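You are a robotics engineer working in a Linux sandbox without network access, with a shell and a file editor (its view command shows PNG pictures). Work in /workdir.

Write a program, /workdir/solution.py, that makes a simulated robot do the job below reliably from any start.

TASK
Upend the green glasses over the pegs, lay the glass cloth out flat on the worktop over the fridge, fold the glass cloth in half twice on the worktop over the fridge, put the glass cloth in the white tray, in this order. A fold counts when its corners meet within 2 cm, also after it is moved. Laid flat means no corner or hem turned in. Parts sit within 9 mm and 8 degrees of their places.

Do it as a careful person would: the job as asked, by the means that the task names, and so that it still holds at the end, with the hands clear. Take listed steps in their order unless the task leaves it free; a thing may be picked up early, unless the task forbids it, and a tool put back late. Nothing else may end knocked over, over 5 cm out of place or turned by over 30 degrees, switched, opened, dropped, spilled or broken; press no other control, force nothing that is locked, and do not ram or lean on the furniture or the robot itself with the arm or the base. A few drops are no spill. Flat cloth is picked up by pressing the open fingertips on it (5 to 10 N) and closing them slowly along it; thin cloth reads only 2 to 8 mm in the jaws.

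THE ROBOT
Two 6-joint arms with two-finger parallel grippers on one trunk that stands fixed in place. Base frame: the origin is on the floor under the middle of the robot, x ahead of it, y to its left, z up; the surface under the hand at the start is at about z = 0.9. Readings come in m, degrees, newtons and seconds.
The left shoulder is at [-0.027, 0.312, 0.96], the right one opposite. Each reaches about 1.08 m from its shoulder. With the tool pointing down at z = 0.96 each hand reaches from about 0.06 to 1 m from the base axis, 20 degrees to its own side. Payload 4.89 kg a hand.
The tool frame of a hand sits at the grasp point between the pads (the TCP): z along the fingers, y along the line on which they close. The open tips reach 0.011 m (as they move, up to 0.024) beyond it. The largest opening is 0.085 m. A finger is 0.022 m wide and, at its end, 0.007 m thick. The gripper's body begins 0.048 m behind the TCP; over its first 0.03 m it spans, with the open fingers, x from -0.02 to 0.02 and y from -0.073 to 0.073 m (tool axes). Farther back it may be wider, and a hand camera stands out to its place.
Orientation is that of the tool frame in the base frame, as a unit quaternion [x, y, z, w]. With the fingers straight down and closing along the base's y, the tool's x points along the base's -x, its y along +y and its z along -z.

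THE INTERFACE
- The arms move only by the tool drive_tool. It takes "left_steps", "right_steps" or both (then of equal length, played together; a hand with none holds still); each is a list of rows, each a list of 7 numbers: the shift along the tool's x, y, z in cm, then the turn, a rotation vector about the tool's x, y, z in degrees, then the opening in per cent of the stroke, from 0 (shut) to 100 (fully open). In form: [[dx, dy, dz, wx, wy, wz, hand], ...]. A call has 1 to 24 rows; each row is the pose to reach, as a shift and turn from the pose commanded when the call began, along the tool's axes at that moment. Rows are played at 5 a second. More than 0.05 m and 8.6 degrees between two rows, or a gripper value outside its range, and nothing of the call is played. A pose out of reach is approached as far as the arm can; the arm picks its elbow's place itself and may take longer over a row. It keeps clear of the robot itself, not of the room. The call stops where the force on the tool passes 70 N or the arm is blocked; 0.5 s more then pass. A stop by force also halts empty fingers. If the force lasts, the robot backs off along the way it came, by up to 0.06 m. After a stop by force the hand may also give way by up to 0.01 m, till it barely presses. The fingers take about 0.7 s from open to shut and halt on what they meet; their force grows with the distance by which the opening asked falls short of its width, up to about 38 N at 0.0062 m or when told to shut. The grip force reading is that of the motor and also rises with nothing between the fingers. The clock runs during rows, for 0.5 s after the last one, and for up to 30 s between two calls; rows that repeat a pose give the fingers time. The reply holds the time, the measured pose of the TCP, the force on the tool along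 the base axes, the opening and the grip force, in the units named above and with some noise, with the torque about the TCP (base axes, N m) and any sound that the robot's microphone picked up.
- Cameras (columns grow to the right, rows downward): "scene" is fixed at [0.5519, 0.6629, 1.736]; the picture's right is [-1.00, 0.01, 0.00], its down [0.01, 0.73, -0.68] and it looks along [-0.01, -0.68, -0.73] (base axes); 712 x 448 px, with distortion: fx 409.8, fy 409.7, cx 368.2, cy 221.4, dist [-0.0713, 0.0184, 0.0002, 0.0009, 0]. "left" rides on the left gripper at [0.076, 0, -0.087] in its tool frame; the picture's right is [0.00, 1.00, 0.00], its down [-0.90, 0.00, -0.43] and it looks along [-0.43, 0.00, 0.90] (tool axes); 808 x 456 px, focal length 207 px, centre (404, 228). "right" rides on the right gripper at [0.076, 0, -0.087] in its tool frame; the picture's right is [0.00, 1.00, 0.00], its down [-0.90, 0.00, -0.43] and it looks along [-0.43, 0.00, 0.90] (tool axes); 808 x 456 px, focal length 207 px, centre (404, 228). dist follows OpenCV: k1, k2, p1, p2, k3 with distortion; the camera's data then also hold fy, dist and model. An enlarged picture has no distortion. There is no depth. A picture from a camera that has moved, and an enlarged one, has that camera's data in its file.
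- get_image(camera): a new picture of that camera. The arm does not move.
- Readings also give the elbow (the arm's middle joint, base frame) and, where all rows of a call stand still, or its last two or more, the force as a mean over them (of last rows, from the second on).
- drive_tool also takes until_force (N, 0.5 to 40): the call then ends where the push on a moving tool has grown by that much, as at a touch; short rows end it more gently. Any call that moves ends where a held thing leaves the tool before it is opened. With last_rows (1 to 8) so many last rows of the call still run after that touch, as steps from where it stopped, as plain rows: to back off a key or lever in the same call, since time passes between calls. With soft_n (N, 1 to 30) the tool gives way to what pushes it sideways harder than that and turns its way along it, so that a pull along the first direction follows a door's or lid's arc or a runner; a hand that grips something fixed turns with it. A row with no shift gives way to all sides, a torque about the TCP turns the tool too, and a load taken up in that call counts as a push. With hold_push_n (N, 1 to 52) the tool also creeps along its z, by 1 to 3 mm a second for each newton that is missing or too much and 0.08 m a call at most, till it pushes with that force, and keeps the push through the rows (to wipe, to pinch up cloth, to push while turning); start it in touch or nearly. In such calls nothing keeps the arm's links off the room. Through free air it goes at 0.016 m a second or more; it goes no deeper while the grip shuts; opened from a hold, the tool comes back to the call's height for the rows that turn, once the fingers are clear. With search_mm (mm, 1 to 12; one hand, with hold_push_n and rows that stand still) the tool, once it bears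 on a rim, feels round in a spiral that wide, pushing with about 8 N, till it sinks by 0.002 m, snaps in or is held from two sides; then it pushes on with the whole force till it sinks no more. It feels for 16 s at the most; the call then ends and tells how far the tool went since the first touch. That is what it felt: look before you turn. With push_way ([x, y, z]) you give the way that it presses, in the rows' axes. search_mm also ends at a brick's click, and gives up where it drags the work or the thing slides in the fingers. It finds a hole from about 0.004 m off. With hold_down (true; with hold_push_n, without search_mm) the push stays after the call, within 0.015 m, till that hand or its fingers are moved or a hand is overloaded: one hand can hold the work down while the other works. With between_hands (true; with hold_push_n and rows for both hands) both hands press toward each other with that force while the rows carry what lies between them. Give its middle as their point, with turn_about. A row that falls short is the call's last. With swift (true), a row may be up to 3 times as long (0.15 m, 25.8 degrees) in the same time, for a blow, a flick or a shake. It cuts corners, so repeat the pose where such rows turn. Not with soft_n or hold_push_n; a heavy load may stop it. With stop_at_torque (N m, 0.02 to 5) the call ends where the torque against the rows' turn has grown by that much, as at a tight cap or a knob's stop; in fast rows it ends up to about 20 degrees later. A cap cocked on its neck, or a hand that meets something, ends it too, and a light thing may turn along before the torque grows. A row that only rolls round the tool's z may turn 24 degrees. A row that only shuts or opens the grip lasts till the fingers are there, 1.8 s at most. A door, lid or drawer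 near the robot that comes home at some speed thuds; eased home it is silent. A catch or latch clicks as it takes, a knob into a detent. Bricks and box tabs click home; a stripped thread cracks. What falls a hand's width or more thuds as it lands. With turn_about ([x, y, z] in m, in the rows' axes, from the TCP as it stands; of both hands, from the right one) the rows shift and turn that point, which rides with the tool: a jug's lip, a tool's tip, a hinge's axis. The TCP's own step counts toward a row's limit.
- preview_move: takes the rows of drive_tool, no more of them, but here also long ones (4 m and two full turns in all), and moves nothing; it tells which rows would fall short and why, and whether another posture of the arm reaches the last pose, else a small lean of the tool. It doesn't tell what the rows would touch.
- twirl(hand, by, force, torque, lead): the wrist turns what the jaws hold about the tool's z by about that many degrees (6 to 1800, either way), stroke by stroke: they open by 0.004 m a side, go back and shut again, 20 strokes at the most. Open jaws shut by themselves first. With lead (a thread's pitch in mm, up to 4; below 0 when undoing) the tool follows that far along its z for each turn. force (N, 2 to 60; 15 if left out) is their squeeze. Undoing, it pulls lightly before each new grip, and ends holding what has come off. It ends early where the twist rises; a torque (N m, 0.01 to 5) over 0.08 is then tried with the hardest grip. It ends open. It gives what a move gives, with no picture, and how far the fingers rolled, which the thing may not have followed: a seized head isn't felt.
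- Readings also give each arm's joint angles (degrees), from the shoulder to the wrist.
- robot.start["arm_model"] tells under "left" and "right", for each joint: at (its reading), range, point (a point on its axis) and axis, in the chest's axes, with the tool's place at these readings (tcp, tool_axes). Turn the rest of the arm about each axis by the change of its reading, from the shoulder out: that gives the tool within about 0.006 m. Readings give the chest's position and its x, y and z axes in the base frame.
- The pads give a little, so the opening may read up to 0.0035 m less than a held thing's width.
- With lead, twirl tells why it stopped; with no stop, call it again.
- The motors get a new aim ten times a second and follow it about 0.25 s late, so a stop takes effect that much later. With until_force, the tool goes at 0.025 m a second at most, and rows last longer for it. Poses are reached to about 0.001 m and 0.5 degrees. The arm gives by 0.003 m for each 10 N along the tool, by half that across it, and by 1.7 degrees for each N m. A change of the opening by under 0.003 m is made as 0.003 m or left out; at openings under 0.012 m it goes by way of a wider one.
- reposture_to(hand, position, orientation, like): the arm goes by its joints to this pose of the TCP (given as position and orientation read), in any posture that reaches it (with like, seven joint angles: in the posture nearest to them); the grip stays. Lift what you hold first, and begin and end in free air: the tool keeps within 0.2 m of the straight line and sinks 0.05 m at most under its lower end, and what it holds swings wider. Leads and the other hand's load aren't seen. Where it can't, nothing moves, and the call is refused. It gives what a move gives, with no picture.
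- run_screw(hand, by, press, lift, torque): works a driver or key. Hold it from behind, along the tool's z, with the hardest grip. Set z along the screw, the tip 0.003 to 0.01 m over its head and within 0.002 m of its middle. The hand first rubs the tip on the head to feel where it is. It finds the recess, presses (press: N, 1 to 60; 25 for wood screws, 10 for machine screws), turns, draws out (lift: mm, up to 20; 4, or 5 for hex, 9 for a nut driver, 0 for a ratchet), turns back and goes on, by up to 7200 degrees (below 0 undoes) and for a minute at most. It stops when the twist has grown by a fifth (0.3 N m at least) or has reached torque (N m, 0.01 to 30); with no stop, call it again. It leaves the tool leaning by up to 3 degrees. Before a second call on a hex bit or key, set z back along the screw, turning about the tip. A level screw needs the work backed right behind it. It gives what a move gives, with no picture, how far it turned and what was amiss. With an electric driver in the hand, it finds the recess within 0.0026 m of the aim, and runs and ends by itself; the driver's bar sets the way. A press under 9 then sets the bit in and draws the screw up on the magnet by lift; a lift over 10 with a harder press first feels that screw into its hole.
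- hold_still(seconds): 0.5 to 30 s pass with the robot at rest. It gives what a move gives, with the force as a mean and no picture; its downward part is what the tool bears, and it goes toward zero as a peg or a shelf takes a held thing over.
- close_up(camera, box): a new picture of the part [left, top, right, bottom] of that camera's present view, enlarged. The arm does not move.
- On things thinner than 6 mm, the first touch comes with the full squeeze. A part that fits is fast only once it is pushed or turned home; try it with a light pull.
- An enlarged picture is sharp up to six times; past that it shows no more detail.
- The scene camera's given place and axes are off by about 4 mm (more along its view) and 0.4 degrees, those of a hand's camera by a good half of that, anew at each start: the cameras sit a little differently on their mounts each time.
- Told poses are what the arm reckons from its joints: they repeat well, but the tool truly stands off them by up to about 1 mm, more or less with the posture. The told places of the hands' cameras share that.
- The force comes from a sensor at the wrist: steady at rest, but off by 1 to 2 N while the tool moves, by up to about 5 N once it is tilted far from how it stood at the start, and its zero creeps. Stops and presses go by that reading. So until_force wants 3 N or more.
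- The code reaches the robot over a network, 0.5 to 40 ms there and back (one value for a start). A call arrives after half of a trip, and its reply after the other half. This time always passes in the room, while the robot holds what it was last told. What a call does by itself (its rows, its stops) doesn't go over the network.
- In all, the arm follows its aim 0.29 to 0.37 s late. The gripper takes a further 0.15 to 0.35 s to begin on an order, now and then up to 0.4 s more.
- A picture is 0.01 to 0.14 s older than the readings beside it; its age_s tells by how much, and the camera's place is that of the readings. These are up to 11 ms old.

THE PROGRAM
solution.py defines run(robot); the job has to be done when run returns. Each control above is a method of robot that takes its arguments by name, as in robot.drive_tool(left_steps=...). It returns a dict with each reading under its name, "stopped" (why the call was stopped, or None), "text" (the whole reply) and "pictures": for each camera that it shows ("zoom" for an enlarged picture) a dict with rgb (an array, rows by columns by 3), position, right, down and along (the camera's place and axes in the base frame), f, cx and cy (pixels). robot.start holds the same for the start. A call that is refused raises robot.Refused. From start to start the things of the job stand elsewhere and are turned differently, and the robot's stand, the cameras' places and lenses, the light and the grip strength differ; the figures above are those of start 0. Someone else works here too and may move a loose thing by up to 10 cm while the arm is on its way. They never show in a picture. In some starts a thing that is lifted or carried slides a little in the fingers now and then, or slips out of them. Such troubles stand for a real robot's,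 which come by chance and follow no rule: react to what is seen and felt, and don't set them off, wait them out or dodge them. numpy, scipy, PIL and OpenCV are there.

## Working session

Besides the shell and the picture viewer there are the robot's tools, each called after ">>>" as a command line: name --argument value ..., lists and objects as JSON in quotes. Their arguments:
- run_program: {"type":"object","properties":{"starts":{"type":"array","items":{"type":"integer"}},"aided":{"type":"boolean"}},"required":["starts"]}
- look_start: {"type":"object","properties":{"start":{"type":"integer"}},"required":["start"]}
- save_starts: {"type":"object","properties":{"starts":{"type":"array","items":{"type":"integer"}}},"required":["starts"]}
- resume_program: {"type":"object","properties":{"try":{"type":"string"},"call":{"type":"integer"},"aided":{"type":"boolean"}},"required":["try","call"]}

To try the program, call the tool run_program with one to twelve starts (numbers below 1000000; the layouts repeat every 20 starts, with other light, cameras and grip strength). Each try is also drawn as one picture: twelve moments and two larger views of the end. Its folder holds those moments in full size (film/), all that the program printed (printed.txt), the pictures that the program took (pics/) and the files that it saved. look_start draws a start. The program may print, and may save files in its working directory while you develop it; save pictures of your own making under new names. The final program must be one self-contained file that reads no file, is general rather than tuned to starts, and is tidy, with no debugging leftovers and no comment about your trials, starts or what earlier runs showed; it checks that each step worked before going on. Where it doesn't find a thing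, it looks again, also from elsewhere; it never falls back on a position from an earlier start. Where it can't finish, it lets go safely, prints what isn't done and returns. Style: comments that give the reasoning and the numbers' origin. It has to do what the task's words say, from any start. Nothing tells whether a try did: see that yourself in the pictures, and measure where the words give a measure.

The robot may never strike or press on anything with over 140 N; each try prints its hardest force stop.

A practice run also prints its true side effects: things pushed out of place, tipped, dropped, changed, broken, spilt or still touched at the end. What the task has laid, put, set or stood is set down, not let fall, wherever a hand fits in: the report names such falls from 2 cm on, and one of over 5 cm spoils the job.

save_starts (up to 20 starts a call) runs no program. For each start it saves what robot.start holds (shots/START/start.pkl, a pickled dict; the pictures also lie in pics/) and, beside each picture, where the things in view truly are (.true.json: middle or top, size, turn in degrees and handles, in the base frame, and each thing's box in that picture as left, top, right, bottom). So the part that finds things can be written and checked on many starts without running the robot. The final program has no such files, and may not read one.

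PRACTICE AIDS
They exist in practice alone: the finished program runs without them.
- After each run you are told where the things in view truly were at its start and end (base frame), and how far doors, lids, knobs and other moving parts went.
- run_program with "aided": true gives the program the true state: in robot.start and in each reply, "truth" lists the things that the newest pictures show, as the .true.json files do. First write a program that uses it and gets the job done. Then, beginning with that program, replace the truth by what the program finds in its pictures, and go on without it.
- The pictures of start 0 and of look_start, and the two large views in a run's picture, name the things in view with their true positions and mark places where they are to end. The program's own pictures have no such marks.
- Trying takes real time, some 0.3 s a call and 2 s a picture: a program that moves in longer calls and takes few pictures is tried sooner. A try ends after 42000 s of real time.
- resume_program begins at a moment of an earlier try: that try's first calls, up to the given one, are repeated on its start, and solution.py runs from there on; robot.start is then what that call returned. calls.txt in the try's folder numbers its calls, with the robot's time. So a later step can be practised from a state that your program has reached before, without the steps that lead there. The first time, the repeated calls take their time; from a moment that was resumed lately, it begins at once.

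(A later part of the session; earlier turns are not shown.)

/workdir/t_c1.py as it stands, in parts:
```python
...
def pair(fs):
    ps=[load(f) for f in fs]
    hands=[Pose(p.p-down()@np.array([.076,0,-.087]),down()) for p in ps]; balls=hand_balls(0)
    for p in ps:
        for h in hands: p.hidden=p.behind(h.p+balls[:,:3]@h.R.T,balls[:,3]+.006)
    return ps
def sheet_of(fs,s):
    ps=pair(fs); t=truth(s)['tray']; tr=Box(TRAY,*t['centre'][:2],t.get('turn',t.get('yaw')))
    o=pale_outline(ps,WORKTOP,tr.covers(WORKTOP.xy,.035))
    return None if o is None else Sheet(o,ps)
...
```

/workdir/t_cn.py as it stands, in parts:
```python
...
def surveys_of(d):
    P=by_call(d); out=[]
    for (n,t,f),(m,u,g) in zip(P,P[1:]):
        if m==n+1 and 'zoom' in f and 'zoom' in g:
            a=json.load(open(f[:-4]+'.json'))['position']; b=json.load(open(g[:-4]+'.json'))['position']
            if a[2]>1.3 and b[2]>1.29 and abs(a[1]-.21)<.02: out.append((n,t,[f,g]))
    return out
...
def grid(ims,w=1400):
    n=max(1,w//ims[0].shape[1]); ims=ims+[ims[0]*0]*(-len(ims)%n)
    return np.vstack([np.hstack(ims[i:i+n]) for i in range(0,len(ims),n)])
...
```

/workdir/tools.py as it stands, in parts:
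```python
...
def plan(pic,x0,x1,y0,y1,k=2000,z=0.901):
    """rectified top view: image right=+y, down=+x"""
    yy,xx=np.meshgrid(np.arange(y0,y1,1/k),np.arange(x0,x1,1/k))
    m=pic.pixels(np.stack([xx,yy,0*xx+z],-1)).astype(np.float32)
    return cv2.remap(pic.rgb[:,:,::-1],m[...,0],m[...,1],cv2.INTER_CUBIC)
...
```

```bash
cd /workdir && sed -n 520,760p src/e_cloth.py; cat src/f_run.py
```

```text
                break
        return ends, errors

    # Folding

    def scoop(self, ends, leans, at_corners):
        """Take the jutting hem by its faces at both ends; None if the jaws have missed a layer.

        A drooping corner is apt to be tucked in from below. So unless `at_corners`, a wide hem is lifted farther in,
        and followed outward with the fingertips over the worktop, where the hem cannot drop behind them.
        """
        body = self.body
        grips = {side: np.array([GRIP_X, ends[side][1] - sign * GRIP_INSIDE]) for side, sign in SIGNS.items()}
        hem = Hem(grips, {"left": -180, "right": 0}, leans)
        axes = {side: pose.R for side, pose in hem.poses(hem.middle, 0, tilt=SCOOP_TILT).items()}
        inward = 0.045 if hem.half > 0.15 else 0.0
        start = 0.0 if at_corners else inward

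        def fingers(ahead, up, inside=0.0, opening=STROKE):
            return {side: lower_finger_at(at(grips[side] + (ahead, -sign * inside), TABLE + up), axes[side], opening)
                    for side, sign in SIGNS.items()}

        # The lower fingers sink in front of the hem, go under it, and rise 2 mm off the worktop's front face.
        body.go(**by_side([fingers(-0.035, 0.025, inward), fingers(-0.035, -0.01, inward)]))
        body.go(step=0.012, **by_side([fingers(-0.025, -0.031, start), fingers(0.002, -0.031, start)]))
        outward = [fingers(0.009, 0.006, start), fingers(0.009, 0.006)] if start else []
        body.go(step=0.006, **by_side([fingers(0.002, 0.003, start), *outward, fingers(0, 0.004)]))
        openings = [*np.arange(STROKE - 0.008, 0.012, -0.008), 0, 0, 0]
        body.play({side: [(fingers(0, 0.004, 0, opening)[side], opening) for opening in openings] for side in SIDES})
        dev(body, "scooped")  # dev
        if self.holds_all_layers():
            return hem
        self.leave_hem(hem)
        return None

    def holds_all_layers(self):
        return min(map(self.body.width, SIDES)) > THINNEST[self.layers]

    def leave_hem(self, hem):
        """Let go at the worktop's edge. The hands come upright as they rise, to keep the right elbow off the wall."""
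        self.body.jaws(left=STROKE, right=STROKE)
        self.body.go(**hem.poses(hem.middle + (0.08, 0), 0.1))

    def lay_back(self, hem):
        self.body.go(step=0.015, **hem.poses(hem.middle, 0.008, tilt=SCOOP_TILT))
        self.leave_hem(hem)

    def take_hem(self, sheet, y, leans):
        """Shove the near hem over the worktop's edge at y, take it and draw it taut; also gives what `jut` gives.

        Of several layers, one that is missed ends short and has to jut farther; a single one would only droop more.
        """
        ends = {side: end.p - (self.survey_error, 0) for side, end in zip(SIDES, sheet.ends)}
        line = sheet.red_line(RED_LINE[self.layers])
        print("   line", line)  # dev
        for misses in range(3):
            self.body.opening.update(left=STROKE, right=STROKE)
            overhang = OVERHANG[self.layers] + 0.004 * misses * (self.layers > 1)
            ends, errors = self.jut(ends, np.array([FRONT_EDGE - overhang, y]), leans, line)
            hem = self.scoop(ends, leans, misses == 1)
            if hem:
                self.carry([hem.poses(hem.middle + (0.015, 0), 0.04, tilt=20)], 0.02)
                self.stretch(hem, hem.middle + (0.015, 0), 0.04, 2 * hem.half + 0.06, 20)
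                # The layers bulge in the jaws till they are taut; only now can they be counted for sure.
                if self.holds_all_layers():
                    return hem, ends, errors
                say("   lays back", self.layers, *map(self.body.width, SIDES))  # dev
                self.lay_back(hem)
        raise Trouble("the jaws do not get all the cloth's layers")

    def slip_out(self, opening, by):
        """Open with the lower finger at rest, and draw it out from under the hem: `by` is ahead, outward and up."""
        body = self.body
        lower = {side: body.aim[side].back(-tip(0)) for side in SIDES}
        body.play({side: [(lower_finger_at(pose.p, pose.R, opening), opening)] * 3 for side, pose in lower.items()})
        body.go(step=0.008, **{side: body.aim[side].shifted(np.multiply(by, (1, SIGNS[side], 1))) for side in SIDES})
        body.go(**{side: body.aim[side].shifted(0.08 * Z) for side in SIDES})

    def fold(self, sheet):
        """Bring the near hem over the top onto the far one."""
        body, layers, width, half = self.body, self.layers, sheet.width, sheet.depth / 2
        # A wide hem has to lie about the robot's middle, for the elbows' sake.
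        leans = dict.fromkeys(SIDES, -8 if width > 0.35 else 0 if width > 0.2 else 12)
        hem, ends, errors = self.take_hem(sheet, 0.085 - 0.16 * width, leans)
        if layers == 1 and self.reversals < 2 and max(map(body.width, SIDES)) > DOUBLED:
            self.ironed, self.kinked = 0, True
            self.lay_back(hem)
            raise Trouble("a corner is doubled over in the jaws")
        # The hands go round the crease-to-be, each on a spoke as long as the upper half that is not in its
        # jaws. With the crease drawn back to x = 0.37, they end in reach.
        crease, line = np.array([0.37, hem.middle[1]]), 90.0
        spokes = {side: half + BEND[layers] - (GRIP_X - ends[side][0]) for side in SIDES}

        def over(ahead, up, tilt, short=0.0, height=0.0):
            forward = heading(line - 90)
            return {side: pose.shifted(spokes[side] * (ahead * forward + up * Z) - short * forward)
                    for side, pose in hem.poses(crease, height, line, tilt).items()}

        self.carry([over(-0.78, 0.49, 0)], 0.015)
        dev(body, "drawn")  # dev
        self.carry([over(-0.38, 0.735, 4), over(0.04, 1, 0)], 0.02)
        lying = {}
        for side, sign in SIGNS.items():
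            guess = Corner(crease + (0.93 * half, sign * width / 2), -135 * sign)
            lying[side] = (self.sharpened(guess, [body.look_at(side, guess.p)], 0.06)
                           or self.sharpened(guess, [body.look(side)], 0.1))
        if None in lying.values():
            raise Trouble("the far corners are not in sight")
        left, right = [lying[side].p - (errors[side], 0) for side in SIDES]
        line, across = bearing(left - right), unit(left - right)
        if layers == 1:
            # The weave keeps some 7 mm of slant. Chasing it in full would twist the lower half round; left as it
            # is, it makes the upper layer short at one end, which the second fold makes up for.
            aside = (left + right - 2 * crease) / 2 @ across
            self.short_end = 1 if self.slant + aside > 0 else -1
            aside = -0.4 * aside - 0.003 * self.short_end
        else:
            # The loose corners show where the side is; at the other side the first crease's roll blurs it.
            aside = self.short_end * (norm(left - right) / 2 - GRIP_INSIDE - hem.half + 0.002)
        print("   aside", round(1000 * aside), self.short_end)  # dev
        crease = (left + right) / 2 - half * heading(line - 90)[:2] + aside * across
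        dev(body, "apex")  # dev
        short = RUN_ON[layers]
        self.carry([over(0.32, 0.7, -15), over(1, 0, -35, short + 0.005, 0.04)], 0.02)
        # The first crease is a roll up to 15 mm high; a finger that brushes it drags the layers along.
        low, roll = over(1, 0, -45, short, 0.009 + 0.003 * layers), SIDES[self.short_end > 0]
        self.carry([{**low, roll: low[roll].shifted(0.012 * (layers - 1) * Z)}], 0.01)
        dev(body, "down")  # dev
        self.slip_out(0.024, (0.012, 0.038, 0.008))
        dev(body, "released")  # dev

    def turn(self, sheet, degrees, y):
        """Turn the cloth on the worktop, by a quarter or a half, so that it ends square and clear of the front edge."""
        half, axis = max(sheet.sides) / 2, sheet.yaw + (90 if sheet.width > sheet.depth else 0)
        self.just = "turned"
        if half > 0.14:
            # The left hand takes the end that is on the left before the turn, or will be after it.
            arm = (half - 0.065) * heading(axis if sheet.width > sheet.depth else axis + 180)[:2]
            presses = {side: (sheet.middle + sign * arm, axis - 180 * (degrees > 0)) for side, sign in SIGNS.items()}
        else:
            presses = {"left": (sheet.middle, axis - 90)}
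            self.body.go(right=ASIDE)
        self.shove(presses, sheet.middle, [((max(FRONT_EDGE + half + 0.025, 0.45), y), degrees - sheet.yaw)])

    # Into the tray

    def put_in_tray(self, sheet):
        """Carry the packet by the edge with its loose corners, and lay it in from the tray's far end.

        The wall is right beside the tray, so both hands lean away from it.
        """
        hem, ends, _ = self.take_hem(sheet, -0.06, {"left": 24, "right": 0})
        body, bite = self.body, GRIP_X - ends["right"][0]
        free = max(sheet.sides) - bite

        def over(ahead, up, tilt):
            # Let go, the packet's end unbends and so runs on by 13 mm.
            place = self.tray.middle + (ahead + (bite - free) / 2 + 0.013, 0.008) @ self.tray.axes
            return hem.poses(place, up, 90 + self.tray.yaw, tilt)

        self.carry([hem.poses(hem.middle + (0.05, 0), 0.13, tilt=15),
                    hem.poses(hem.middle + (0.15, -0.03), free + 0.06, tilt=15)])
        dev(body, "hanging")  # dev
        hem.leans = {"left": 40, "right": -27}
        self.carry([hem.poses((0.52, -0.27), free + 0.06, tilt=25)])
        self.tray = find_tray([body.look("right")], self.tray)
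        print("   tray", mm(self.tray.middle))  # dev
        self.carry([over(free + 0.045, free + 0.05, 45)])
        dev(body, "over")  # dev
        # The hands sink while its tail drags over the far rim: gone slack, it would buckle under the fingers.
        self.carry([over(free + 0.045, free + 0.02, 45), over(0.088, 0.062, 38)], 0.02)
        dev(body, "sinking")  # dev
        # Drawn along low down for the last 5 cm, it ends where the hands do, wherever it touched down.
        self.carry([over(0.05, 0.035, 30), over(0.003, 0.025, 20)], 0.01)
        dev(body, "laid")  # dev
        self.slip_out(0.03, (-0.018, 0, 0.016))
        body.go(left=[body.aim["left"].shifted([0, 0.2, 0.1]), Pose([0.45, 0.15, 1.2], down())])
        body.go(right=Pose([0.5, -0.4, 1.15], down(60)))
        dev(body, "end")  # dev

    def lies_in_tray(self):
        self.body.go(right=OVER_TRAY)
        picture = self.body.look("right", [164, 20, 644, 291])
        self.tray = find_tray([picture], self.tray)
        return self.tray is not None and cloth_in(self.tray, picture)

    def step(self, sheet):
        """Do the next thing that the cloth's state calls for; True once it lies in the tray."""
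        wide = sheet.width > sheet.depth
        if self.layers > 1 and sheet.overhangs:
            self.draw_in(sheet)
        elif self.layers > 1 and not sheet.is_folded(self.layers):
            say("fold spoilt", self.layers, mm(sheet.sides), round(sheet.area / 0.1408, 3))  # dev
            self.layers, self.ironed, self.facing = 1, 0, False
            print("== flat")  # dev
        elif self.layers == 1 and not (wide and sheet.is_flat(self.ironings)):
            self.flatten(sheet)
        elif self.layers == 1 and not self.pulled and self.reversals < 2 and (self.kinked or self.curls_up(sheet)):
            # A kinked corner flops over when it is scooped up; under the fold it does no harm.
            say("   reversed")  # dev
            self.reversals, self.kinked, self.ironed = self.reversals + 1, False, 0
            self.turn(sheet, -90, 0.1)
        elif self.layers == 1 and self.pulled < 2 and abs(sheet.slant()) > 0.005:
            self.pulled += 1
            self.pull_square(sheet)
        elif self.layers == 2 and wide:
            # The end where the upper layer is short comes to the front: inside the bend that layer gains 9 mm.
            self.turn(sheet, 90 * self.short_end, 0.06 + 0.02 * (self.short_end > 0))
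        elif self.layers < 4:
            print("== fold%d" % self.layers)  # dev
            self.fold(sheet)
            self.layers *= 2
        elif wide or not self.facing:
            print("== tray")  # dev
            # The loose corners lie at the far side after the fold.
            self.turn(sheet, 90 if wide else 180, -0.03)
            self.facing = True
        else:
            self.put_in_tray(sheet)
            return self.lies_in_tray()
        return False

    def finish(self):
        """Look and act in turns till the cloth lies in the tray; an undisturbed job takes about twelve of them."""
        for _ in range(TURNS):
            try:
                sheet = self.survey()
                if sheet is None:
                    break
                if self.step(sheet):
                    return
            except Trouble as trouble:
                print("Going on with the cloth, though %s." % trouble)
                say("   mishap", str(trouble)[:50], round(self.body.last["time"]))  # dev
                self.just = None
                self.put_down()
        else:
            raise Trouble("the cloth does not come right")
        if self.layers < 4 or not self.lies_in_tray():
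            raise Trouble("the cloth or the tray is not in sight")


STEPS = ("upending the glasses", "laying the cloth flat and folding it", "the second fold",
         "putting the cloth in the tray")


def run(robot):
    body = Body(robot)
    glasses, cloth = GlassWork(body), None
    try:
        glasses.upend_all()
        cloth = ClothWork(body, find_tray([Picture(robot.start["pictures"]["right"])]), glasses.upended())
        cloth.finish()
        print("Done: the glasses are on the pegs and the folded cloth is in the tray.")
    except Trouble as trouble:
        # A glass has been put back where its step failed; cloth may still be in the fingers.
        if cloth is not None:
            with contextlib.suppress(Trouble):
                cloth.put_down()
                cloth.withdraw()
        done = 0 if cloth is None else cloth.layers.bit_length()
        print("Stopped, as %s. Not done: %s." % (trouble, "; ".join(STEPS[done:])))
```

```bash
cd /workdir && cat runs/086_start190/printed.txt | head -80; ls runs/086_start190 runs/086_start190/pics | head -30; cat t_cn.py; head -5 runs/086_start190/calls.txt
```

```text
Going on with the cloth, though a corner of the cloth is not where it was.
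Going on with the cloth, though a corner of the cloth is not where it was.
Going on with the cloth, though a corner of the cloth is not where it was.
Going on with the cloth, though the cloth has caught on a finger.
Going on with the cloth, though the cloth has caught on a finger.
Going on with the cloth, though the cloth has caught on a finger.
Going on with the cloth, though the cloth has caught on a finger.
Going on with the cloth, though a corner of the cloth is not where it was.
Going on with the cloth, though a corner of the cloth is not where it was.
Going on with the cloth, though a corner of the cloth is not where it was.
Going on with the cloth, though a corner of the cloth is not where it was.
Going on with the cloth, though the cloth has caught on a finger.
Going on with the cloth, though the cloth has caught on a finger.
Going on with the cloth, though the cloth has caught on a finger.
Going on with the cloth, though stopped in row 8 (left hand): the held thing left the tool; the commanded pose is now the measured one.
Going on with the cloth, though a corner of the cloth is not where it was.
Going on with the cloth, though a corner of the cloth is not where it was.
Going on with the cloth, though a corner of the cloth is not where it was.
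Going on with the cloth, though a corner of the cloth is not where it was.
Going on with the cloth, though a corner of the cloth is not where it was.
Stopped, as the cloth does not come right. Not done: laying the cloth flat and folding it; the second fold; putting the cloth in the tray.
runs/086_start190:
calls.txt
film
film.png
pics
printed.txt
solution.py

runs/086_start190/pics:
000_left.json
000_left.png
000_right.json
000_right.png
000_scene.json
000_scene.png
004_zoom.json
004_zoom.png
006_zoom.json
006_zoom.png
009_right.json
009_right.png
011_right.json
011_right.png
034_right.json
034_right.png
037_right.json
037_right.png
045_zoom.json
045_zoom.png
047_zoom.json
# pictures of a run by call number
from t_c1 import *
def by_call(d):
    F=[f for f in sorted(glob.glob(d+'/pics/*.png'),key=lambda f:int(f.split('/')[-1].split('_')[0])) if not f.split('/')[-1].startswith('000_')]
    T=[(n,t) for n,t,name in calls(d) if name in('close_up','get_image')]
    assert len(F)==len(T),(len(F),len(T))
    return [(n,t,f) for (n,t),f in zip(T,F)]
def surveys_of(d):
    P=by_call(d); out=[]
    for (n,t,f),(m,u,g) in zip(P,P[1:]):
        if m==n+1 and 'zoom' in f and 'zoom' in g:
            a=json.load(open(f[:-4]+'.json'))['position']; b=json.load(open(g[:-4]+'.json'))['position']
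            if a[2]>1.3 and b[2]>1.29 and abs(a[1]-.21)<.02: out.append((n,t,[f,g]))
    return out
def top(fs,k=int(__import__("os").environ.get("K",400))):
    a,b=pair(fs); im=np.hstack([plan(b,.27,.8,-.3,0,k=k),plan(a,.27,.8,0,.4,k=k)])
    return np.clip(im*(150/np.percentile(im,95)*1.35),0,255).astype(np.uint8)
def grid(ims,w=1400):
    n=max(1,w//ims[0].shape[1]); ims=ims+[ims[0]*0]*(-len(ims)%n)
    return np.vstack([np.hstack(ims[i:i+n]) for i in range(0,len(ims),n)])
if __name__=='__main__':
    ims=[]
    for s in eval(sys.argv[2]):
        d=glob.glob(f'runs/{int(sys.argv[1]):03d}_start{s}')[0]
        for i,(n,t,fs) in enumerate(surveys_of(d)):
            if i not in eval(sys.argv[3]): continue
            im=top(fs); S=sheet_of(fs,s); cv2.putText(im,f"{s} c{n} {t:.0f}s",(3,14),0,.5,(0,255,255),1); ims.append(im)
            if S: sys.stderr.write(f"{s} c{n} {t:.0f} {S.share:.3f} {np.round(S.sides*1000)} n{len(S.corners)} slant {S.slant()*1000:.0f}\n")
    cv2.imwrite('v/a.png',grid(ims))
1 3.3 s drive_tool
2 5.6 s drive_tool
3 5.7 s close_up
4 8.0 s drive_tool
5 8.0 s close_up
```

```bash
cd /workdir && K=330 python t_cn.py 86 "(190,)" "range(0,30)"
```

```text
190 c163 327 0.271 [139. 224. 245. 219.] n1 slant 15
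190 c168 341 0.619 [462. 343. 386.  29.] n2 slant 33
190 c173 354 0.637 [430. 352. 245. 175.] n2 slant 32
190 c193 399 0.628 [339. 324. 269. 251.] n2 slant 47
190 c201 423 0.734 [310. 348. 260. 360.] n4 slant 20
190 c220 470 0.953 [428. 298. 436. 281.] n4 slant -20
190 c229 492 0.972 [435. 311. 431. 307.] n4 slant -10
190 c237 508 0.978 [439. 312. 435. 308.] n4 slant -7
190 c244 524 0.972 [439. 311. 436. 304.] n4 slant -2
190 c271 569 0.504 [444. 155. 439. 149.] n4 slant 6
190 c279 586 0.492 [155. 442. 157. 444.] n3 slant -7
190 c307 634 0.255 [178. 212. 160. 218.] n3 slant 13
190 c310 636 0.257 [170. 214. 161. 218.] n3 slant 12
190 c329 682 0.254 [230. 148. 247. 177.] n0 slant 10
190 c337 699 0.282 [180. 192. 400. 191.] n1 slant -24
190 c344 714 0.271 [187. 169. 339. 188.] n3 slant -2
190 c363 762 0.337 [420. 146. 327. 109.] n0 slant 17
190 c372 779 0.351 [421. 148. 336.  98.] n0 slant 11
190 c387 811 0.374 [471. 137. 462.  81.] n1 slant 16
190 c405 856 0.376 [347. 116. 416. 123.] n0 slant 13
190 c424 904 0.494 [464. 220. 240. 251.] n2 slant 14
190 c432 921 0.591 [440. 210. 253. 300.] n1 slant 25
190 c441 944 0.552 [360. 205. 269. 303.] n2 slant 14
190 c453 957 0.551 [382. 192. 264. 306.] n2 slant 14
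190 c465 970 0.552 [369. 209. 263. 305.] n2 slant 19
190 c480 1008 0.385 [364. 176. 343. 122.] n1 slant 32
190 c498 1045 0.324 [468.  47. 463. 121.] n0 slant 15
190 c521 1100 0.484 [496.  14. 404. 215.] n0 slant -49
190 c528 1115 0.520 [487. 247. 237. 203.] n0 slant 13
190 c537 1138 0.498 [473. 256. 251. 189.] n0 slant 26
```

View /workdir/v/a.png

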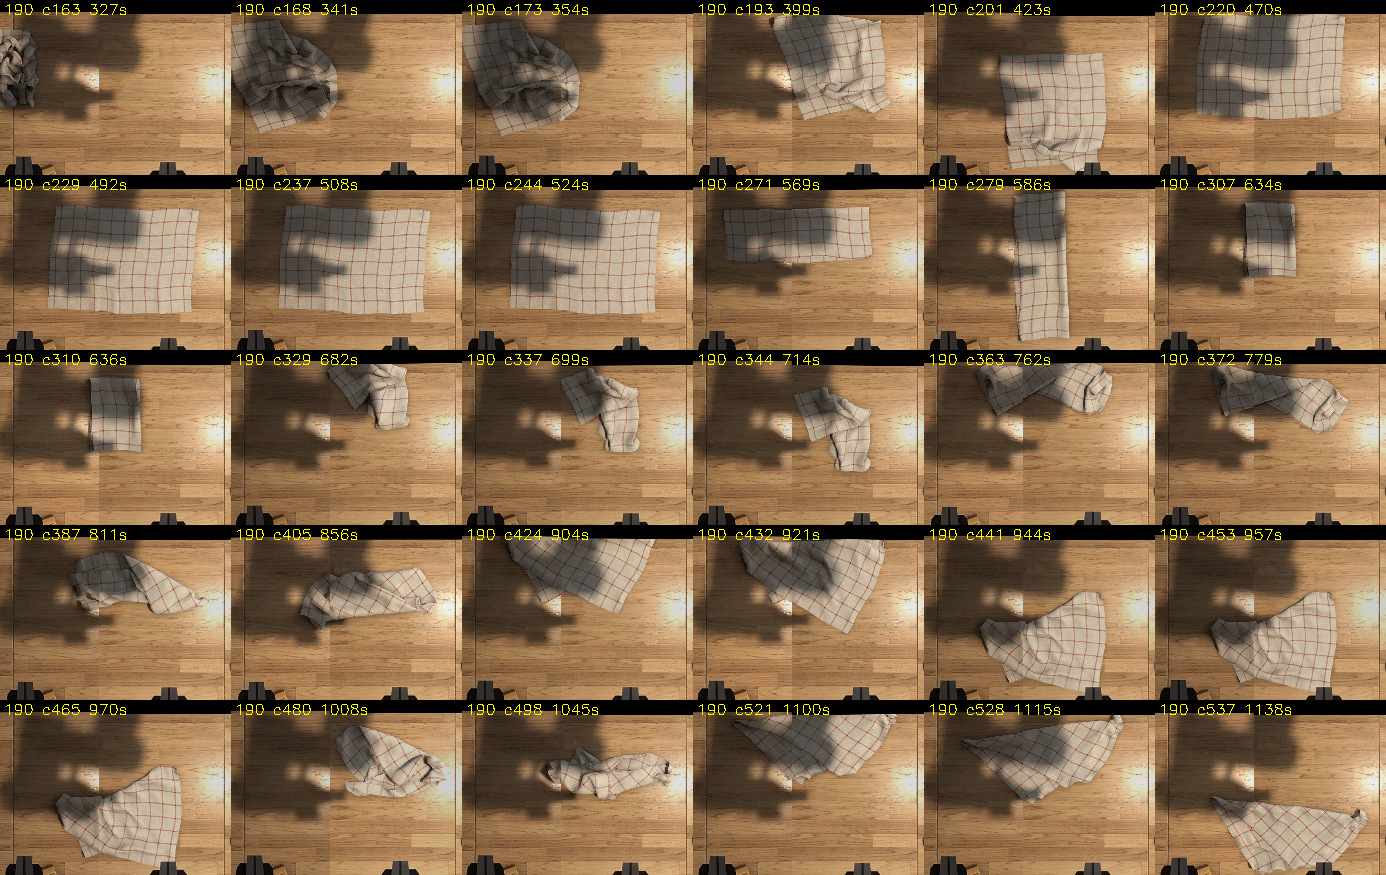

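```bash
cd /workdir && grep -n "def pale_outline" -A75 src/c_sight.py; cat t_c1.py
```

```text
458:def pale_outline(pictures, area, without):
459-    """The largest pale patch in the first picture; the others fill its blind spots and rule out the lamp's glare."""
460-    views = [picture.sample(clothness(picture), area.xy, TABLE + 0.002) for picture in pictures]
461-    pale, possible = views[0], ~without & (area.xy[..., 0] > FRONT_EDGE + 0.009)
462-    for view in views[1:]:
463-        possible &= cv2.dilate((~(view < CLOTH_LIKE)).astype(np.uint8), area.disc(0.004)) > 0
464-        pale = np.where(np.isnan(pale), view, pale)
465-    mask = cv2.morphologyEx(((pale > CLOTH_LIKE) & possible).astype(np.uint8), cv2.MORPH_CLOSE, area.disc(0.002))
466-    outline = outline_of(cv2.morphologyEx(mask, cv2.MORPH_OPEN, area.disc(0.002)), area)
467-    return outline if outline is not None and len(outline) > 100 else None
468-
469-
470-def cloth_in(tray, picture):
471-    """The folded cloth's red lines fill the tray's floor, and nothing pale lies on the wood round the rim."""
472-    area = Map.around(tray.middle, 0.19)
473-    red = np.nan_to_num(picture.sample(picture.tones[2], area.xy, TABLE + 0.014))
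474-    lines = (cv2.morphologyEx(red, cv2.MORPH_TOPHAT, area.disc(0.006)) > 0.06).astype(np.uint8)
475-    # The lines are 40 mm apart, so that no place on the cloth is more than 20 mm from one.
476-    covered = cv2.morphologyEx(lines, cv2.MORPH_CLOSE, area.disc(0.03))[tray.covers(area.xy, -0.025)].mean()
477-    wood = (area.xy > (FRONT_EDGE + 0.025, tray.middle[1] - 0.05)).all(-1)
478-    around = wood & tray.covers(area.xy, 0.04) & ~tray.covers(area.xy, 0.012)
479-    outside = (picture.sample(clothness(picture), area.xy, TRAY_TOP)[around] > CLOTH_LIKE).mean()
480-    print("   in tray", round(covered, 2), round(outside, 3))  # dev
481-    return covered > 0.6 and outside < 0.05
482-
483-
484-def steepest_rise(places, lines):
485-    """Where the rows of `lines` rise most steeply, and by how much in 3 mm, going by the median of what is seen."""
486-    profile = np.ma.median(np.ma.masked_invalid(lines), 0).filled(np.nan)
487-    slope = np.nan_to_num(ndimage.gaussian_filter1d(profile, 2, order=1, mode="nearest"))
488-    return float(places[slope.argmax()]), 6 * slope.max()
489-
490-
491-def reddest(places, lines):
492-    """Where the rows of `lines` cross a red line, or None."""
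493-    profile = np.ma.masked_invalid(lines).mean(0).filled(0)
494-    profile = ndimage.gaussian_filter1d(profile - np.median(profile), 3)
495-    return float(places[profile.argmax()]) if profile.max() > 0.03 else None
496-
497-
498-def find_overhang(picture, corner, outward, line):
499-    """Where a corner that juts over the worktop's edge would lie if it did not droop, and the camera's error along x.
500-
501-    The worktop's edge is at a known place, which gives that error. The hem itself is hard to tell from the
502-    floor, so it is reckoned from the red line that runs `line` behind it. None if the edges are not seen.
503-    """
504-    xs, outs = FRONT_EDGE + np.arange(-0.03, 0.08, 0.0005), np.arange(-0.07, 0.07, 0.0005)
505-    places = np.stack(np.meshgrid(xs, corner[1] + outward * outs, indexing="ij"), -1)
506-    yellow = picture.sample(picture.tones[1], places, TABLE)
507-    red = picture.sample(picture.tones[2], places, TABLE + 0.003)
508-    # The side hem is sought right behind the edge, or farther in where a lamp's sheen bleaches the wood.
509-    rises = [steepest_rise(outs, yellow[np.abs(xs - FRONT_EDGE - behind) < 0.008])
510-             for behind in (0.016, 0.034, 0.052, 0.07)]
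511-    side, border = max(rises, key=lambda rise: min(rise[1], 0.12))
512-    edge, wood = steepest_rise(xs, yellow[:, outs > min(side + 0.012, 0.06)].T)
513-    print("   over", round(wood, 2), round(border, 2), round(1000 * side))  # dev
514-    if min(wood, border) < 0.05 or abs(edge - FRONT_EDGE) > 0.012 or abs(side) > 0.045:
515-        return None
516-    error = edge - FRONT_EDGE
517-    near = np.abs(xs - error - corner[0] - line) < 0.019
518-    seen = reddest(xs[near], red[near][:, np.abs(outs - side + 0.026) < 0.012].T)
519-    return np.array([seen - error - line if seen else corner[0], corner[1] + outward * side]), error
# dataset of corner candidates from all surveys of the flat stage
from tools import *
import re,os
ns['print']=lambda *a:None; ns['mm']=lambda p:''
def calls(d): return [(int(l.split()[0]),float(l.split()[1]),l.split()[3]) for l in open(d+'/calls.txt') if l[0].isdigit()]
def survey_list(d):
    F=[f for f in sorted(glob.glob(d+'/pics/*.png'),key=lambda f:int(f.split('/')[-1].split('_')[0])) if not f.split('/')[-1].startswith('000_')]
    T=[t for n,t,name in calls(d) if name in('close_up','get_image')]
    FT=list(zip(F,T[len(T)-len(F):])) if len(T)>=len(F) else []
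    out=[]
    for l in open(d+'/log.txt'):
        m=re.match(r'(\d+) survey L.* T ([\d.]+) (\(.*?\)) (\(.*?\)) (\(.*?\)) (\(.*?\))',l)
        if not m: continue
        t=int(m.group(1)); C=np.array([eval(m.group(i)) for i in (3,4,5,6)])/1000
        fs=[f for f,tt in FT if t-1.2<=tt<=t+.6 and 'zoom' in f][:2]
        if len(fs)==2: out.append((t,float(m.group(2)),C,fs))
    return out
def pair(fs):
    ps=[load(f) for f in fs]
    hands=[Pose(p.p-down()@np.array([.076,0,-.087]),down()) for p in ps]; balls=hand_balls(0)
    for p in ps:
        for h in hands: p.hidden=p.behind(h.p+balls[:,:3]@h.R.T,balls[:,3]+.006)
    return ps
def sheet_of(fs,s):
    ps=pair(fs); t=truth(s)['tray']; tr=Box(TRAY,*t['centre'][:2],t.get('turn',t.get('yaw')))
    o=pale_outline(ps,WORKTOP,tr.covers(WORKTOP.xy,.035))
    return None if o is None else Sheet(o,ps)
if __name__=='__main__':
    D=[]
    for d in sorted(glob.glob('runs/0[3-6]*_start*')):
        r=int(d[5:8]); s=int(d.split('start')[1])
        if r<39 or not os.path.exists(d+'/log.txt'): continue
        for t,op,C,fs in survey_list(d):
            if op>.93 or op<.12: continue
            if max(norm(C[0]-C[3]),norm(C[1]-C[2]))<.04: continue
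            p=load(fs[0])
            if abs(p.p[1]-.21)>.02 or p.K[0,0]>400: continue
            D.append((d,s,t,op,C,fs))
    pickle.dump(D,open('v/surveys.pkl','wb')); print(len(D))
```

```bash
cd /workdir && grep -n "^class Sheet" -A175 src/c_sight.py
```

```text
358:class Sheet:
359-    """The cloth as it lies: its outline, the box round it, and those of its own corners that lie open."""
360-
361-    def __init__(self, outline, pictures):
362-        self.outline, self.pictures = outline, pictures
363-        self.area = cv2.contourArea(outline.astype(np.float32))
364-        self.share = self.area / (CLOTH_LENGTH * CLOTH_WIDTH)
365-        middle, _, angle = cv2.minAreaRect(outline.astype(np.float32))
366-        self.middle, self.yaw = np.array(middle, float), (angle + 45) % 90 - 45
367-        # Anticlockwise: near left, near right, far right, far left.
368-        self.ends = [Corner(outline[np.argmin(outline @ heading(inward)[:2])], inward)
369-                     for inward in self.yaw - 45 + 90 * np.arange(4)]
370-        self.sides = np.array([norm(self.ends[(i + 1) % 4].p - self.ends[i].p) for i in range(4)])
371-        self.width, self.depth = self.sides[0::2].mean(), self.sides[1::2].mean()
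372-        self.overhangs = (outline[:, 0] < FRONT_EDGE + 0.0105).sum() > 40
373-        ahead, behind = np.roll(outline, -18, 0) - outline, np.roll(outline, 18, 0) - outline
374-        bend = np.arctan2(cross(ahead, behind), (ahead * behind).sum(1)) % (2 * math.pi)
375-        sharp = np.flatnonzero((bend < math.radians(130)) & (bend == ndimage.minimum_filter1d(bend, 41, mode="wrap")))
376-        self.corners = []
377-        for corner in filter(None, (true_corner(outline, i, pictures) for i in sharp)):
378-            if all(norm(corner.p - known.p) > 0.02 for known in self.corners):
379-                self.corners.append(corner)
380-
381-    def red_line(self, about):
382-        """How far behind the near hem the red line runs that is about this far from it; the pattern is off centre."""
383-        forward, picture = heading(self.yaw)[:2], self.pictures[0]
384-        ahead, aside = (self.outline - self.ends[0].p) @ forward, cross(forward, self.outline - self.middle)
385-        hem = self.outline[(ahead < 0.015) & (np.abs(aside) < self.width / 2 - 0.025)]
386-        if not len(hem):
387-            return about
388-        behind = about + np.arange(-0.012, 0.012, 0.0005)
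389-        red = picture.sample(picture.tones[2], hem[:, None] + behind[:, None] * forward, TABLE + 0.003)
390-        return reddest(behind, red) or about
391-
392-    def spurs(self):
393-        """Where the outline juts out, the farthest from the middle first: these are often bunched-up corners."""
394-        ahead, behind = np.roll(self.outline, -50, 0), np.roll(self.outline, 50, 0)
395-        inward = (ahead + behind) / 2 - self.outline
396-        jut = np.linalg.norm(inward, axis=1) * np.sign(cross(ahead - self.outline, behind - self.outline))
397-        jut = ndimage.gaussian_filter1d(jut, 2, mode="wrap")
398-        peaks = np.flatnonzero((jut > 0.018) & (jut == ndimage.maximum_filter1d(jut, 81, mode="wrap")))
399-        spurs = [Corner(self.outline[i], bearing(inward[i]), 0.0, free=jut[i]) for i in peaks]
400-        return sorted(spurs, key=lambda spur: -norm(spur.p - self.middle))
401-
402-    def far_hold(self):
403-        """The farthest place on it, within reach, where open fingers (0.1 m across) both bear on it, or nearly."""
404-        mask = np.zeros(WORKTOP.xy.shape[:2], np.uint8)
405-        cells = np.round((self.outline - WORKTOP.origin) / WORKTOP.cell).astype(np.int32)
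406-        cv2.fillPoly(mask, [cells[:, ::-1].copy()], 1)
407-        depth = ndimage.distance_transform_edt(mask) * WORKTOP.cell
408-        merit = np.minimum(depth, 0.06) + 0.05 * (depth - np.abs(WORKTOP.xy[..., 0] - 0.66))
409-        return WORKTOP.places(np.unravel_index(merit.argmax(), merit.shape))
410-
411-    def slant(self):
412-        """By how much the far hem lies to the left of where it would be in a rectangle."""
413-        near, far = self.ends[0].p + self.ends[1].p, self.ends[2].p + self.ends[3].p
414-        return (far - near) / 2 @ unit(self.ends[0].p - self.ends[1].p + self.ends[3].p - self.ends[2].p)
415-
416-    def curl(self, pictures):
417-        """How much higher than the far corners a near one stands, from a left and a right picture.
418-
419-        The two cameras are about as far apart as they are high, so a raised tip seems shifted by its height.
420-        """
421-        shifts = []
422-        for end in self.ends:
423-            area = Map.around(end.p + 0.02 * end.inward, 0.07)
424-            outlines = [pale_outline([picture], area, np.zeros(area.xy.shape[:2], bool)) for picture in pictures]
425-            left, right = [end.p if seen is None else seen[np.argmin(seen @ end.inward)] for seen in outlines]
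426-            shifts.append(right[1] - left[1])
427-        print("   curl", mm(shifts))  # dev
428-        return max(shifts[:2]) - np.mean(shifts[2:])
429-
430-    def is_folded(self, layers):
431-        """It has the size of a half or a quarter: the outline shows no layer that stands out by more than 2 cm."""
432-        size = np.array([CLOTH_WIDTH / 2, 2 * CLOTH_LENGTH / layers])
433-        off = np.sort(self.sides) - np.repeat(size, 2) + 0.005
434-        return np.abs(off).max() < 0.022 and 0.9 < self.area / size.prod() < 1.08
435-
436-    def is_flat(self, ironings):
437-        """All four corners lie open, and no hem is turned in: the outline keeps to their straight joins.
438-
439-        The cameras make a flat cloth 0.92 to 0.97 of its area and up to 25 mm short; the more often it has
440-        been ironed without change, the likelier the fault is theirs, or a kink's that stands up.
441-        """
442-        corners = np.array([end.p for end in self.ends], np.float32)
443-        dents = [cv2.pointPolygonTest(corners, tuple(map(float, point)), True) for point in self.outline[::5]]
444-        print("   dent", round(1000 * max(dents)), round(1000 * min(dents)))  # dev
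445-        # 3 mm behind its tip a corner is up to 18 mm across; a turned-in tip leaves it blunter.
446-        blunt = max(np.ptp(cross(self.outline[(self.outline - end.p) @ end.inward < 0.003], end.inward))
447-                    for end in self.ends)
448-        print("   blunt", round(1000 * blunt))  # dev
449-        doubt = min(ironings, 7)
450-        full = np.sort(self.sides) > np.repeat([CLOTH_WIDTH, CLOTH_LENGTH], 2) - 0.027 - 0.001 * doubt
451-        # A tip that only curls up hides its red lines, but stays sharp.
452-        open_corners = len(self.corners) + (blunt < 0.014 or doubt > 5)
453-        return (open_corners >= 4 and self.share > 0.928 - 0.003 * doubt and full.all()
454-                and max(dents) < 0.02 and (blunt < 0.02 or doubt == 7)
455-                and (corners > (0.325, -0.235)).all() and (corners < (0.815, 0.355)).all())
456-
457-
458-def pale_outline(pictures, area, without):
459-    """The largest pale patch in the first picture; the others fill its blind spots and rule out the lamp's glare."""
460-    views = [picture.sample(clothness(picture), area.xy, TABLE + 0.002) for picture in pictures]
461-    pale, possible = views[0], ~without & (area.xy[..., 0] > FRONT_EDGE + 0.009)
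462-    for view in views[1:]:
463-        possible &= cv2.dilate((~(view < CLOTH_LIKE)).astype(np.uint8), area.disc(0.004)) > 0
464-        pale = np.where(np.isnan(pale), view, pale)
465-    mask = cv2.morphologyEx(((pale > CLOTH_LIKE) & possible).astype(np.uint8), cv2.MORPH_CLOSE, area.disc(0.002))
466-    outline = outline_of(cv2.morphologyEx(mask, cv2.MORPH_OPEN, area.disc(0.002)), area)
467-    return outline if outline is not None and len(outline) > 100 else None
468-
469-
470-def cloth_in(tray, picture):
471-    """The folded cloth's red lines fill the tray's floor, and nothing pale lies on the wood round the rim."""
472-    area = Map.around(tray.middle, 0.19)
473-    red = np.nan_to_num(picture.sample(picture.tones[2], area.xy, TABLE + 0.014))
474-    lines = (cv2.morphologyEx(red, cv2.MORPH_TOPHAT, area.disc(0.006)) > 0.06).astype(np.uint8)
475-    # The lines are 40 mm apart, so that no place on the cloth is more than 20 mm from one.
476-    covered = cv2.morphologyEx(lines, cv2.MORPH_CLOSE, area.disc(0.03))[tray.covers(area.xy, -0.025)].mean()
477-    wood = (area.xy > (FRONT_EDGE + 0.025, tray.middle[1] - 0.05)).all(-1)
478-    around = wood & tray.covers(area.xy, 0.04) & ~tray.covers(area.xy, 0.012)
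479-    outside = (picture.sample(clothness(picture), area.xy, TRAY_TOP)[around] > CLOTH_LIKE).mean()
480-    print("   in tray", round(covered, 2), round(outside, 3))  # dev
481-    return covered > 0.6 and outside < 0.05
482-
483-
484-def steepest_rise(places, lines):
485-    """Where the rows of `lines` rise most steeply, and by how much in 3 mm, going by the median of what is seen."""
486-    profile = np.ma.median(np.ma.masked_invalid(lines), 0).filled(np.nan)
487-    slope = np.nan_to_num(ndimage.gaussian_filter1d(profile, 2, order=1, mode="nearest"))
488-    return float(places[slope.argmax()]), 6 * slope.max()
489-
490-
491-def reddest(places, lines):
492-    """Where the rows of `lines` cross a red line, or None."""
493-    profile = np.ma.masked_invalid(lines).mean(0).filled(0)
494-    profile = ndimage.gaussian_filter1d(profile - np.median(profile), 3)
495-    return float(places[profile.argmax()]) if profile.max() > 0.03 else None
496-
497-
498-def find_overhang(picture, corner, outward, line):
499-    """Where a corner that juts over the worktop's edge would lie if it did not droop, and the camera's error along x.
500-
501-    The worktop's edge is at a known place, which gives that error. The hem itself is hard to tell from the
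502-    floor, so it is reckoned from the red line that runs `line` behind it. None if the edges are not seen.
503-    """
504-    xs, outs = FRONT_EDGE + np.arange(-0.03, 0.08, 0.0005), np.arange(-0.07, 0.07, 0.0005)
505-    places = np.stack(np.meshgrid(xs, corner[1] + outward * outs, indexing="ij"), -1)
506-    yellow = picture.sample(picture.tones[1], places, TABLE)
507-    red = picture.sample(picture.tones[2], places, TABLE + 0.003)
508-    # The side hem is sought right behind the edge, or farther in where a lamp's sheen bleaches the wood.
509-    rises = [steepest_rise(outs, yellow[np.abs(xs - FRONT_EDGE - behind) < 0.008])
510-             for behind in (0.016, 0.034, 0.052, 0.07)]
511-    side, border = max(rises, key=lambda rise: min(rise[1], 0.12))
512-    edge, wood = steepest_rise(xs, yellow[:, outs > min(side + 0.012, 0.06)].T)
513-    print("   over", round(wood, 2), round(border, 2), round(1000 * side))  # dev
514-    if min(wood, border) < 0.05 or abs(edge - FRONT_EDGE) > 0.012 or abs(side) > 0.045:
515-        return None
516-    error = edge - FRONT_EDGE
517-    near = np.abs(xs - error - corner[0] - line) < 0.019
518-    seen = reddest(xs[near], red[near][:, np.abs(outs - side + 0.026) < 0.012].T)
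519-    return np.array([seen - error - line if seen else corner[0], corner[1] + outward * side]), error
```

```bash
cd /workdir && cat > t_z.py <<'E'
# zoomed plan views of a survey with outline: RUN START CALL
from t_cn import *
d=glob.glob(f'runs/{int(sys.argv[1]):03d}_start{sys.argv[2]}')[0]
ims=[]
for n,t,fs in surveys_of(d):
    if n in eval(sys.argv[3]):
        S=sheet_of(fs,int(sys.argv[2])); m=S.middle; k=1800; r=.16
        for p in pair(fs):
            im=plan(p,m[0]-r,m[0]+r,m[1]-r,m[1]+r,k=k); im=np.clip(im*(200/np.percentile(im,95)),0,255).astype(np.uint8).copy()
            for q in S.outline[::3]: cv2.circle(im,(int((q[1]-m[1]+r)*k),int((q[0]-m[0]+r)*k)),0,(0,255,0),1)
            for e in S.ends: cv2.circle(im,(int((e.p[1]-m[1]+r)*k),int((e.p[0]-m[0]+r)*k)),4,(0,255,255),1)
            ims.append(im)
        sys.stderr.write(f"{n} {S.sides} {S.area/.0352}\n")
cv2.imwrite('v/a.png',grid(ims))
E
python t_z.py 86 190 "(307,)"; sed -n 279,312p runs/086_start190/calls.txt | tr '\n' ';'
```

```text
279 586.5 s close_up;280 586.5 s close_up;281 589.0 s drive_tool;282 592.0 s drive_tool;283 594.0 s drive_tool;284 595.9 s drive_tool;285 597.1 s drive_tool;286 600.6 s drive_tool;287 600.7 s close_up;288 600.8 s close_up;289 602.9 s drive_tool;290 604.8 s drive_tool;291 607.1 s drive_tool;292 610.2 s drive_tool;293 611.7 s drive_tool;294 612.9 s drive_tool;295 615.6 s drive_tool;296 618.9 s drive_tool;297 619.0 s get_image;298 619.0 s close_up;299 619.1 s get_image;300 619.1 s close_up;301 622.9 s drive_tool;302 624.4 s drive_tool;303 625.7 s drive_tool;304 627.8 s drive_tool;305 629.1 s drive_tool;306 633.6 s drive_tool;307 633.7 s close_up;308 633.7 s close_up;309 635.9 s drive_tool;310 636.0 s close_up;311 636.0 s close_up;312 636.6 s preview_move;307 [0.17817968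 0.2117286  0.16       0.2181857 ] 1.0187215986809475
```

View /workdir/v/a.png

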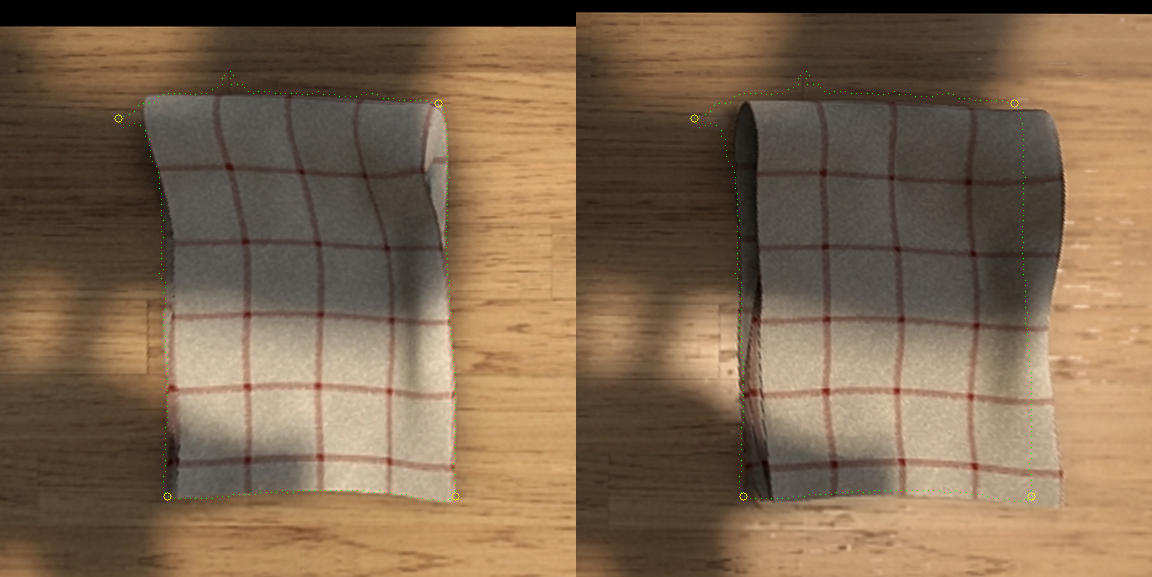

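```bash
cd /workdir && grep -n "def clothness" -B6 -A22 src/c_sight.py; grep -n "^class Picture" -A75 src/a_core.py; cat tools.py
```

```text
34-
35-def paleness(picture):
36-    """0 on the wood and about 1 on the cloth and the tray, which are 0.25 less yellow."""
37-    return against_wood(picture)[0] / -0.25
38-
39-
40:def clothness(picture):
41-    """Paleness without the lamps' sheen, which adds white to the wood's yellow where the cloth covers it up."""
42-    pale, light = paleness(picture), np.exp(2.2 * picture.tones[0])
43-    seen = picture.sample(pale, SAMPLES, TABLE)
44-    white = np.median(seen[seen > 0.75]) if (seen > 0.75).any() else 1.0
45-    yellow = (light * (1 - np.exp(2.2 * 0.25 * (pale - white)))).astype(np.float32)
46-    # The sheen is up to 0.1 rad across; round it the wood shows how much yellow the light gives there.
47-    window = np.ones((int(0.2 * picture.K[0, 0]) | 1,) * 2, np.uint8)
48-    wood = np.maximum(cv2.dilate(cv2.GaussianBlur(yellow, (0, 0), 3), window), 0.3 * light)
49-    return np.where(yellow > 0.55 * wood, 0, pale)
50-
51-
52-def greenness(picture):
53-    """0 on the wood, the cloth and the wall; 1 where green glass adds 0.2 of yellow over red."""
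54-    yellow, red = against_wood(picture)
55-    return (yellow - red) / 0.2
56-
57-
58-class Box:
59-    """Where a box-shaped thing stands. `size` is its length, its width and the levels of its top and its foot."""
60-
61-    def __init__(self, size, x, y, yaw):
62-        self.size, self.middle, self.yaw = size, np.array([x, y], float), yaw
187:class Picture:
188-    """A picture with its camera, which takes places in the room to pixels."""
189-
190-    def __init__(self, data):
191-        self.rgb = np.ascontiguousarray(data["rgb"])
192-        self.p = np.array(data["position"], float)
193-        self.R = np.array([unit(data[k]) for k in ("right", "down", "along")]).T
194-        self.K = np.array([[data["f"], 0, data["cx"]], [0, data.get("fy", data["f"]), data["cy"]], [0, 0, 1.0]])
195-        self.dist = np.array(data.get("dist", np.zeros(5)), float)
196-        self.hidden = np.zeros(self.rgb.shape[:2], bool)
197-
198-    @functools.cached_property
199-    def tones(self):
200-        """Brightness, yellowness and redness as logarithms, so that shadows leave the last two alone."""
201-        red, green, blue = np.log(cv2.GaussianBlur(self.rgb.astype(np.float32), (0, 0), 0.8) + 4).transpose(2, 0, 1)
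202-        return green, green - blue, red - green
203-
204-    def behind(self, middles, radii):
205-        """The pixels that are hidden, or would be by these balls."""
206-        mask = self.hidden.astype(np.uint8)
207-        for middle, radius in zip(middles, radii):
208-            ray = middle - self.p
209-            side = unit(np.cross(ray, self.R[:, 0]))
210-            rim = middle + radius * (RING[:, :1] * side + RING[:, 1:] * unit(np.cross(ray, side)))
211-            if ((rim - self.p) @ self.R[:, 2]).min() > 0.005:
212-                cv2.fillConvexPoly(mask, np.round(self.pixels(rim)).astype(np.int32), 1)
213-        return mask > 0
214-
215-    def pixels(self, points):
216-        c = (np.asarray(points, float) - self.p) @ self.R
217-        depth = np.maximum(c[..., 2], 1e-3)
218-        x, y = c[..., 0] / depth, c[..., 1] / depth
219-        if self.dist.any():
220-            k1, k2, p1, p2, k3 = self.dist[:5]
221-            r2 = np.minimum(x * x + y * y, 2.0)
222-            k = 1 + r2 * (k1 + r2 * (k2 + r2 * k3))
223-            x, y = x * k + 2 * p1 * x * y + p2 * (r2 + 2 * x * x), y * k + p1 * (r2 + 2 * y * y) + 2 * p2 * x * y
224-        return np.stack([x * self.K[0, 0] + self.K[0, 2], y * self.K[1, 1] + self.K[1, 2]], -1)
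225-
226-    def sample(self, image, xy, z):
227-        """A picture-sized image at a raster of places on the level z; NaN where they are not seen."""
228-        pixels = self.pixels(np.concatenate([xy, np.full(xy.shape[:2] + (1,), z)], -1)).astype(np.float32)
229-        image = np.where(self.hidden, np.nan, image).astype(np.float32)
230-        return cv2.remap(image, pixels[..., 0], pixels[..., 1], cv2.INTER_LINEAR, borderValue=np.nan)
231-
232-
233-class Body:
234-    """The robot's controls in terms of poses in the base frame."""
235-
236-    def __init__(self, robot):
237-        self.robot = robot
238-        self.last = robot.start
239-        chest = Pose(robot.start["chest position"], np.array(robot.start["chest axes"]).T)
240-        self.arms = {s: Arm(robot.start["arm_model"][s], chest) for s in SIDES}
241-        self.aim = {s: self.pose(s) for s in SIDES}
242-        self.opening = {s: min(STROKE, self.width(s)) for s in SIDES}
243-
244-    def pose(self, side):
245-        return Pose(self.last[side + "_position"], Rotation.from_quat(self.last[side + "_orientation"]).as_matrix())
246-
247-    def fingertips(self, side):
248-        return self.pose(side).back(-tip(min(STROKE, self.width(side)))).p
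249-
250-    def joints(self, side):
251-        return np.radians(self.last[side + "_joint angles"])[self.arms[side].used]
252-
253-    def width(self, side):
254-        return self.last[side + "_width"]
255-
256-    def force(self, side):
257-        return np.array(self.last[side + "_contact_force"])
258-
259-    def note(self, reply):
260-        self.last = {**self.last, **reply}
261-        return reply
262-
import json,glob,pickle,sys,cv2,numpy as np
ns={}
for f in sorted(glob.glob('/workdir/src/*.py')): exec(compile(open(f).read(),f,'exec'),ns)
globals().update({k:v for k,v in ns.items() if not k.startswith('__')})
def load(f):
    f=f.replace('.png','').replace('.json','')
    d=json.load(open(f+'.json')); d['rgb']=cv2.imread(f+'.png')[:,:,::-1]
    return Picture(d)
def draw(im,pic,pts,col=(0,255,255),k=1,closed=True):
    px=(pic.pixels(pts)+0.5)*k-0.5
    cv2.polylines(im,[np.round(px*16).astype(np.int32)],closed,col,1,cv2.LINE_AA,4)
def ring(c,r,n=40):
    a=np.linspace(0,2*np.pi,n,endpoint=False); return np.array(c)+r*np.c_[np.cos(a),np.sin(a),0*a]
def big(pic,k=2):
    return cv2.resize(pic.rgb[:,:,::-1],None,fx=k,fy=k,interpolation=cv2.INTER_CUBIC)
def truth(s):
    T={}
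    for c in ['scene','right','left']:
        for t in json.load(open(f'/workdir/shots/{s%20}/pics/000_{c}.true.json'))['things']:
            T[t['name']+str(t.get('centre',''))]=t
    T=list(T.values())
    return dict(glasses=np.array([t['centre'] for t in T if 'juice' in t['name']]),board=[t for t in T if t['name']=='peg board'][0],tray=[t for t in T if t['name']=='white tray'][0])
def plan(pic,x0,x1,y0,y1,k=2000,z=0.901):
    """rectified top view: image right=+y, down=+x"""
    yy,xx=np.meshgrid(np.arange(y0,y1,1/k),np.arange(x0,x1,1/k))
    m=pic.pixels(np.stack([xx,yy,0*xx+z],-1)).astype(np.float32)
    return cv2.remap(pic.rgb[:,:,::-1],m[...,0],m[...,1],cv2.INTER_CUBIC)
def pics(run,kind=''):
    return [f for f in sorted(glob.glob(f'/workdir/runs/{run:03d}_*/pics/*{kind}*.png'),key=lambda f:int(f.split('/')[-1].split('_')[0]))]
```

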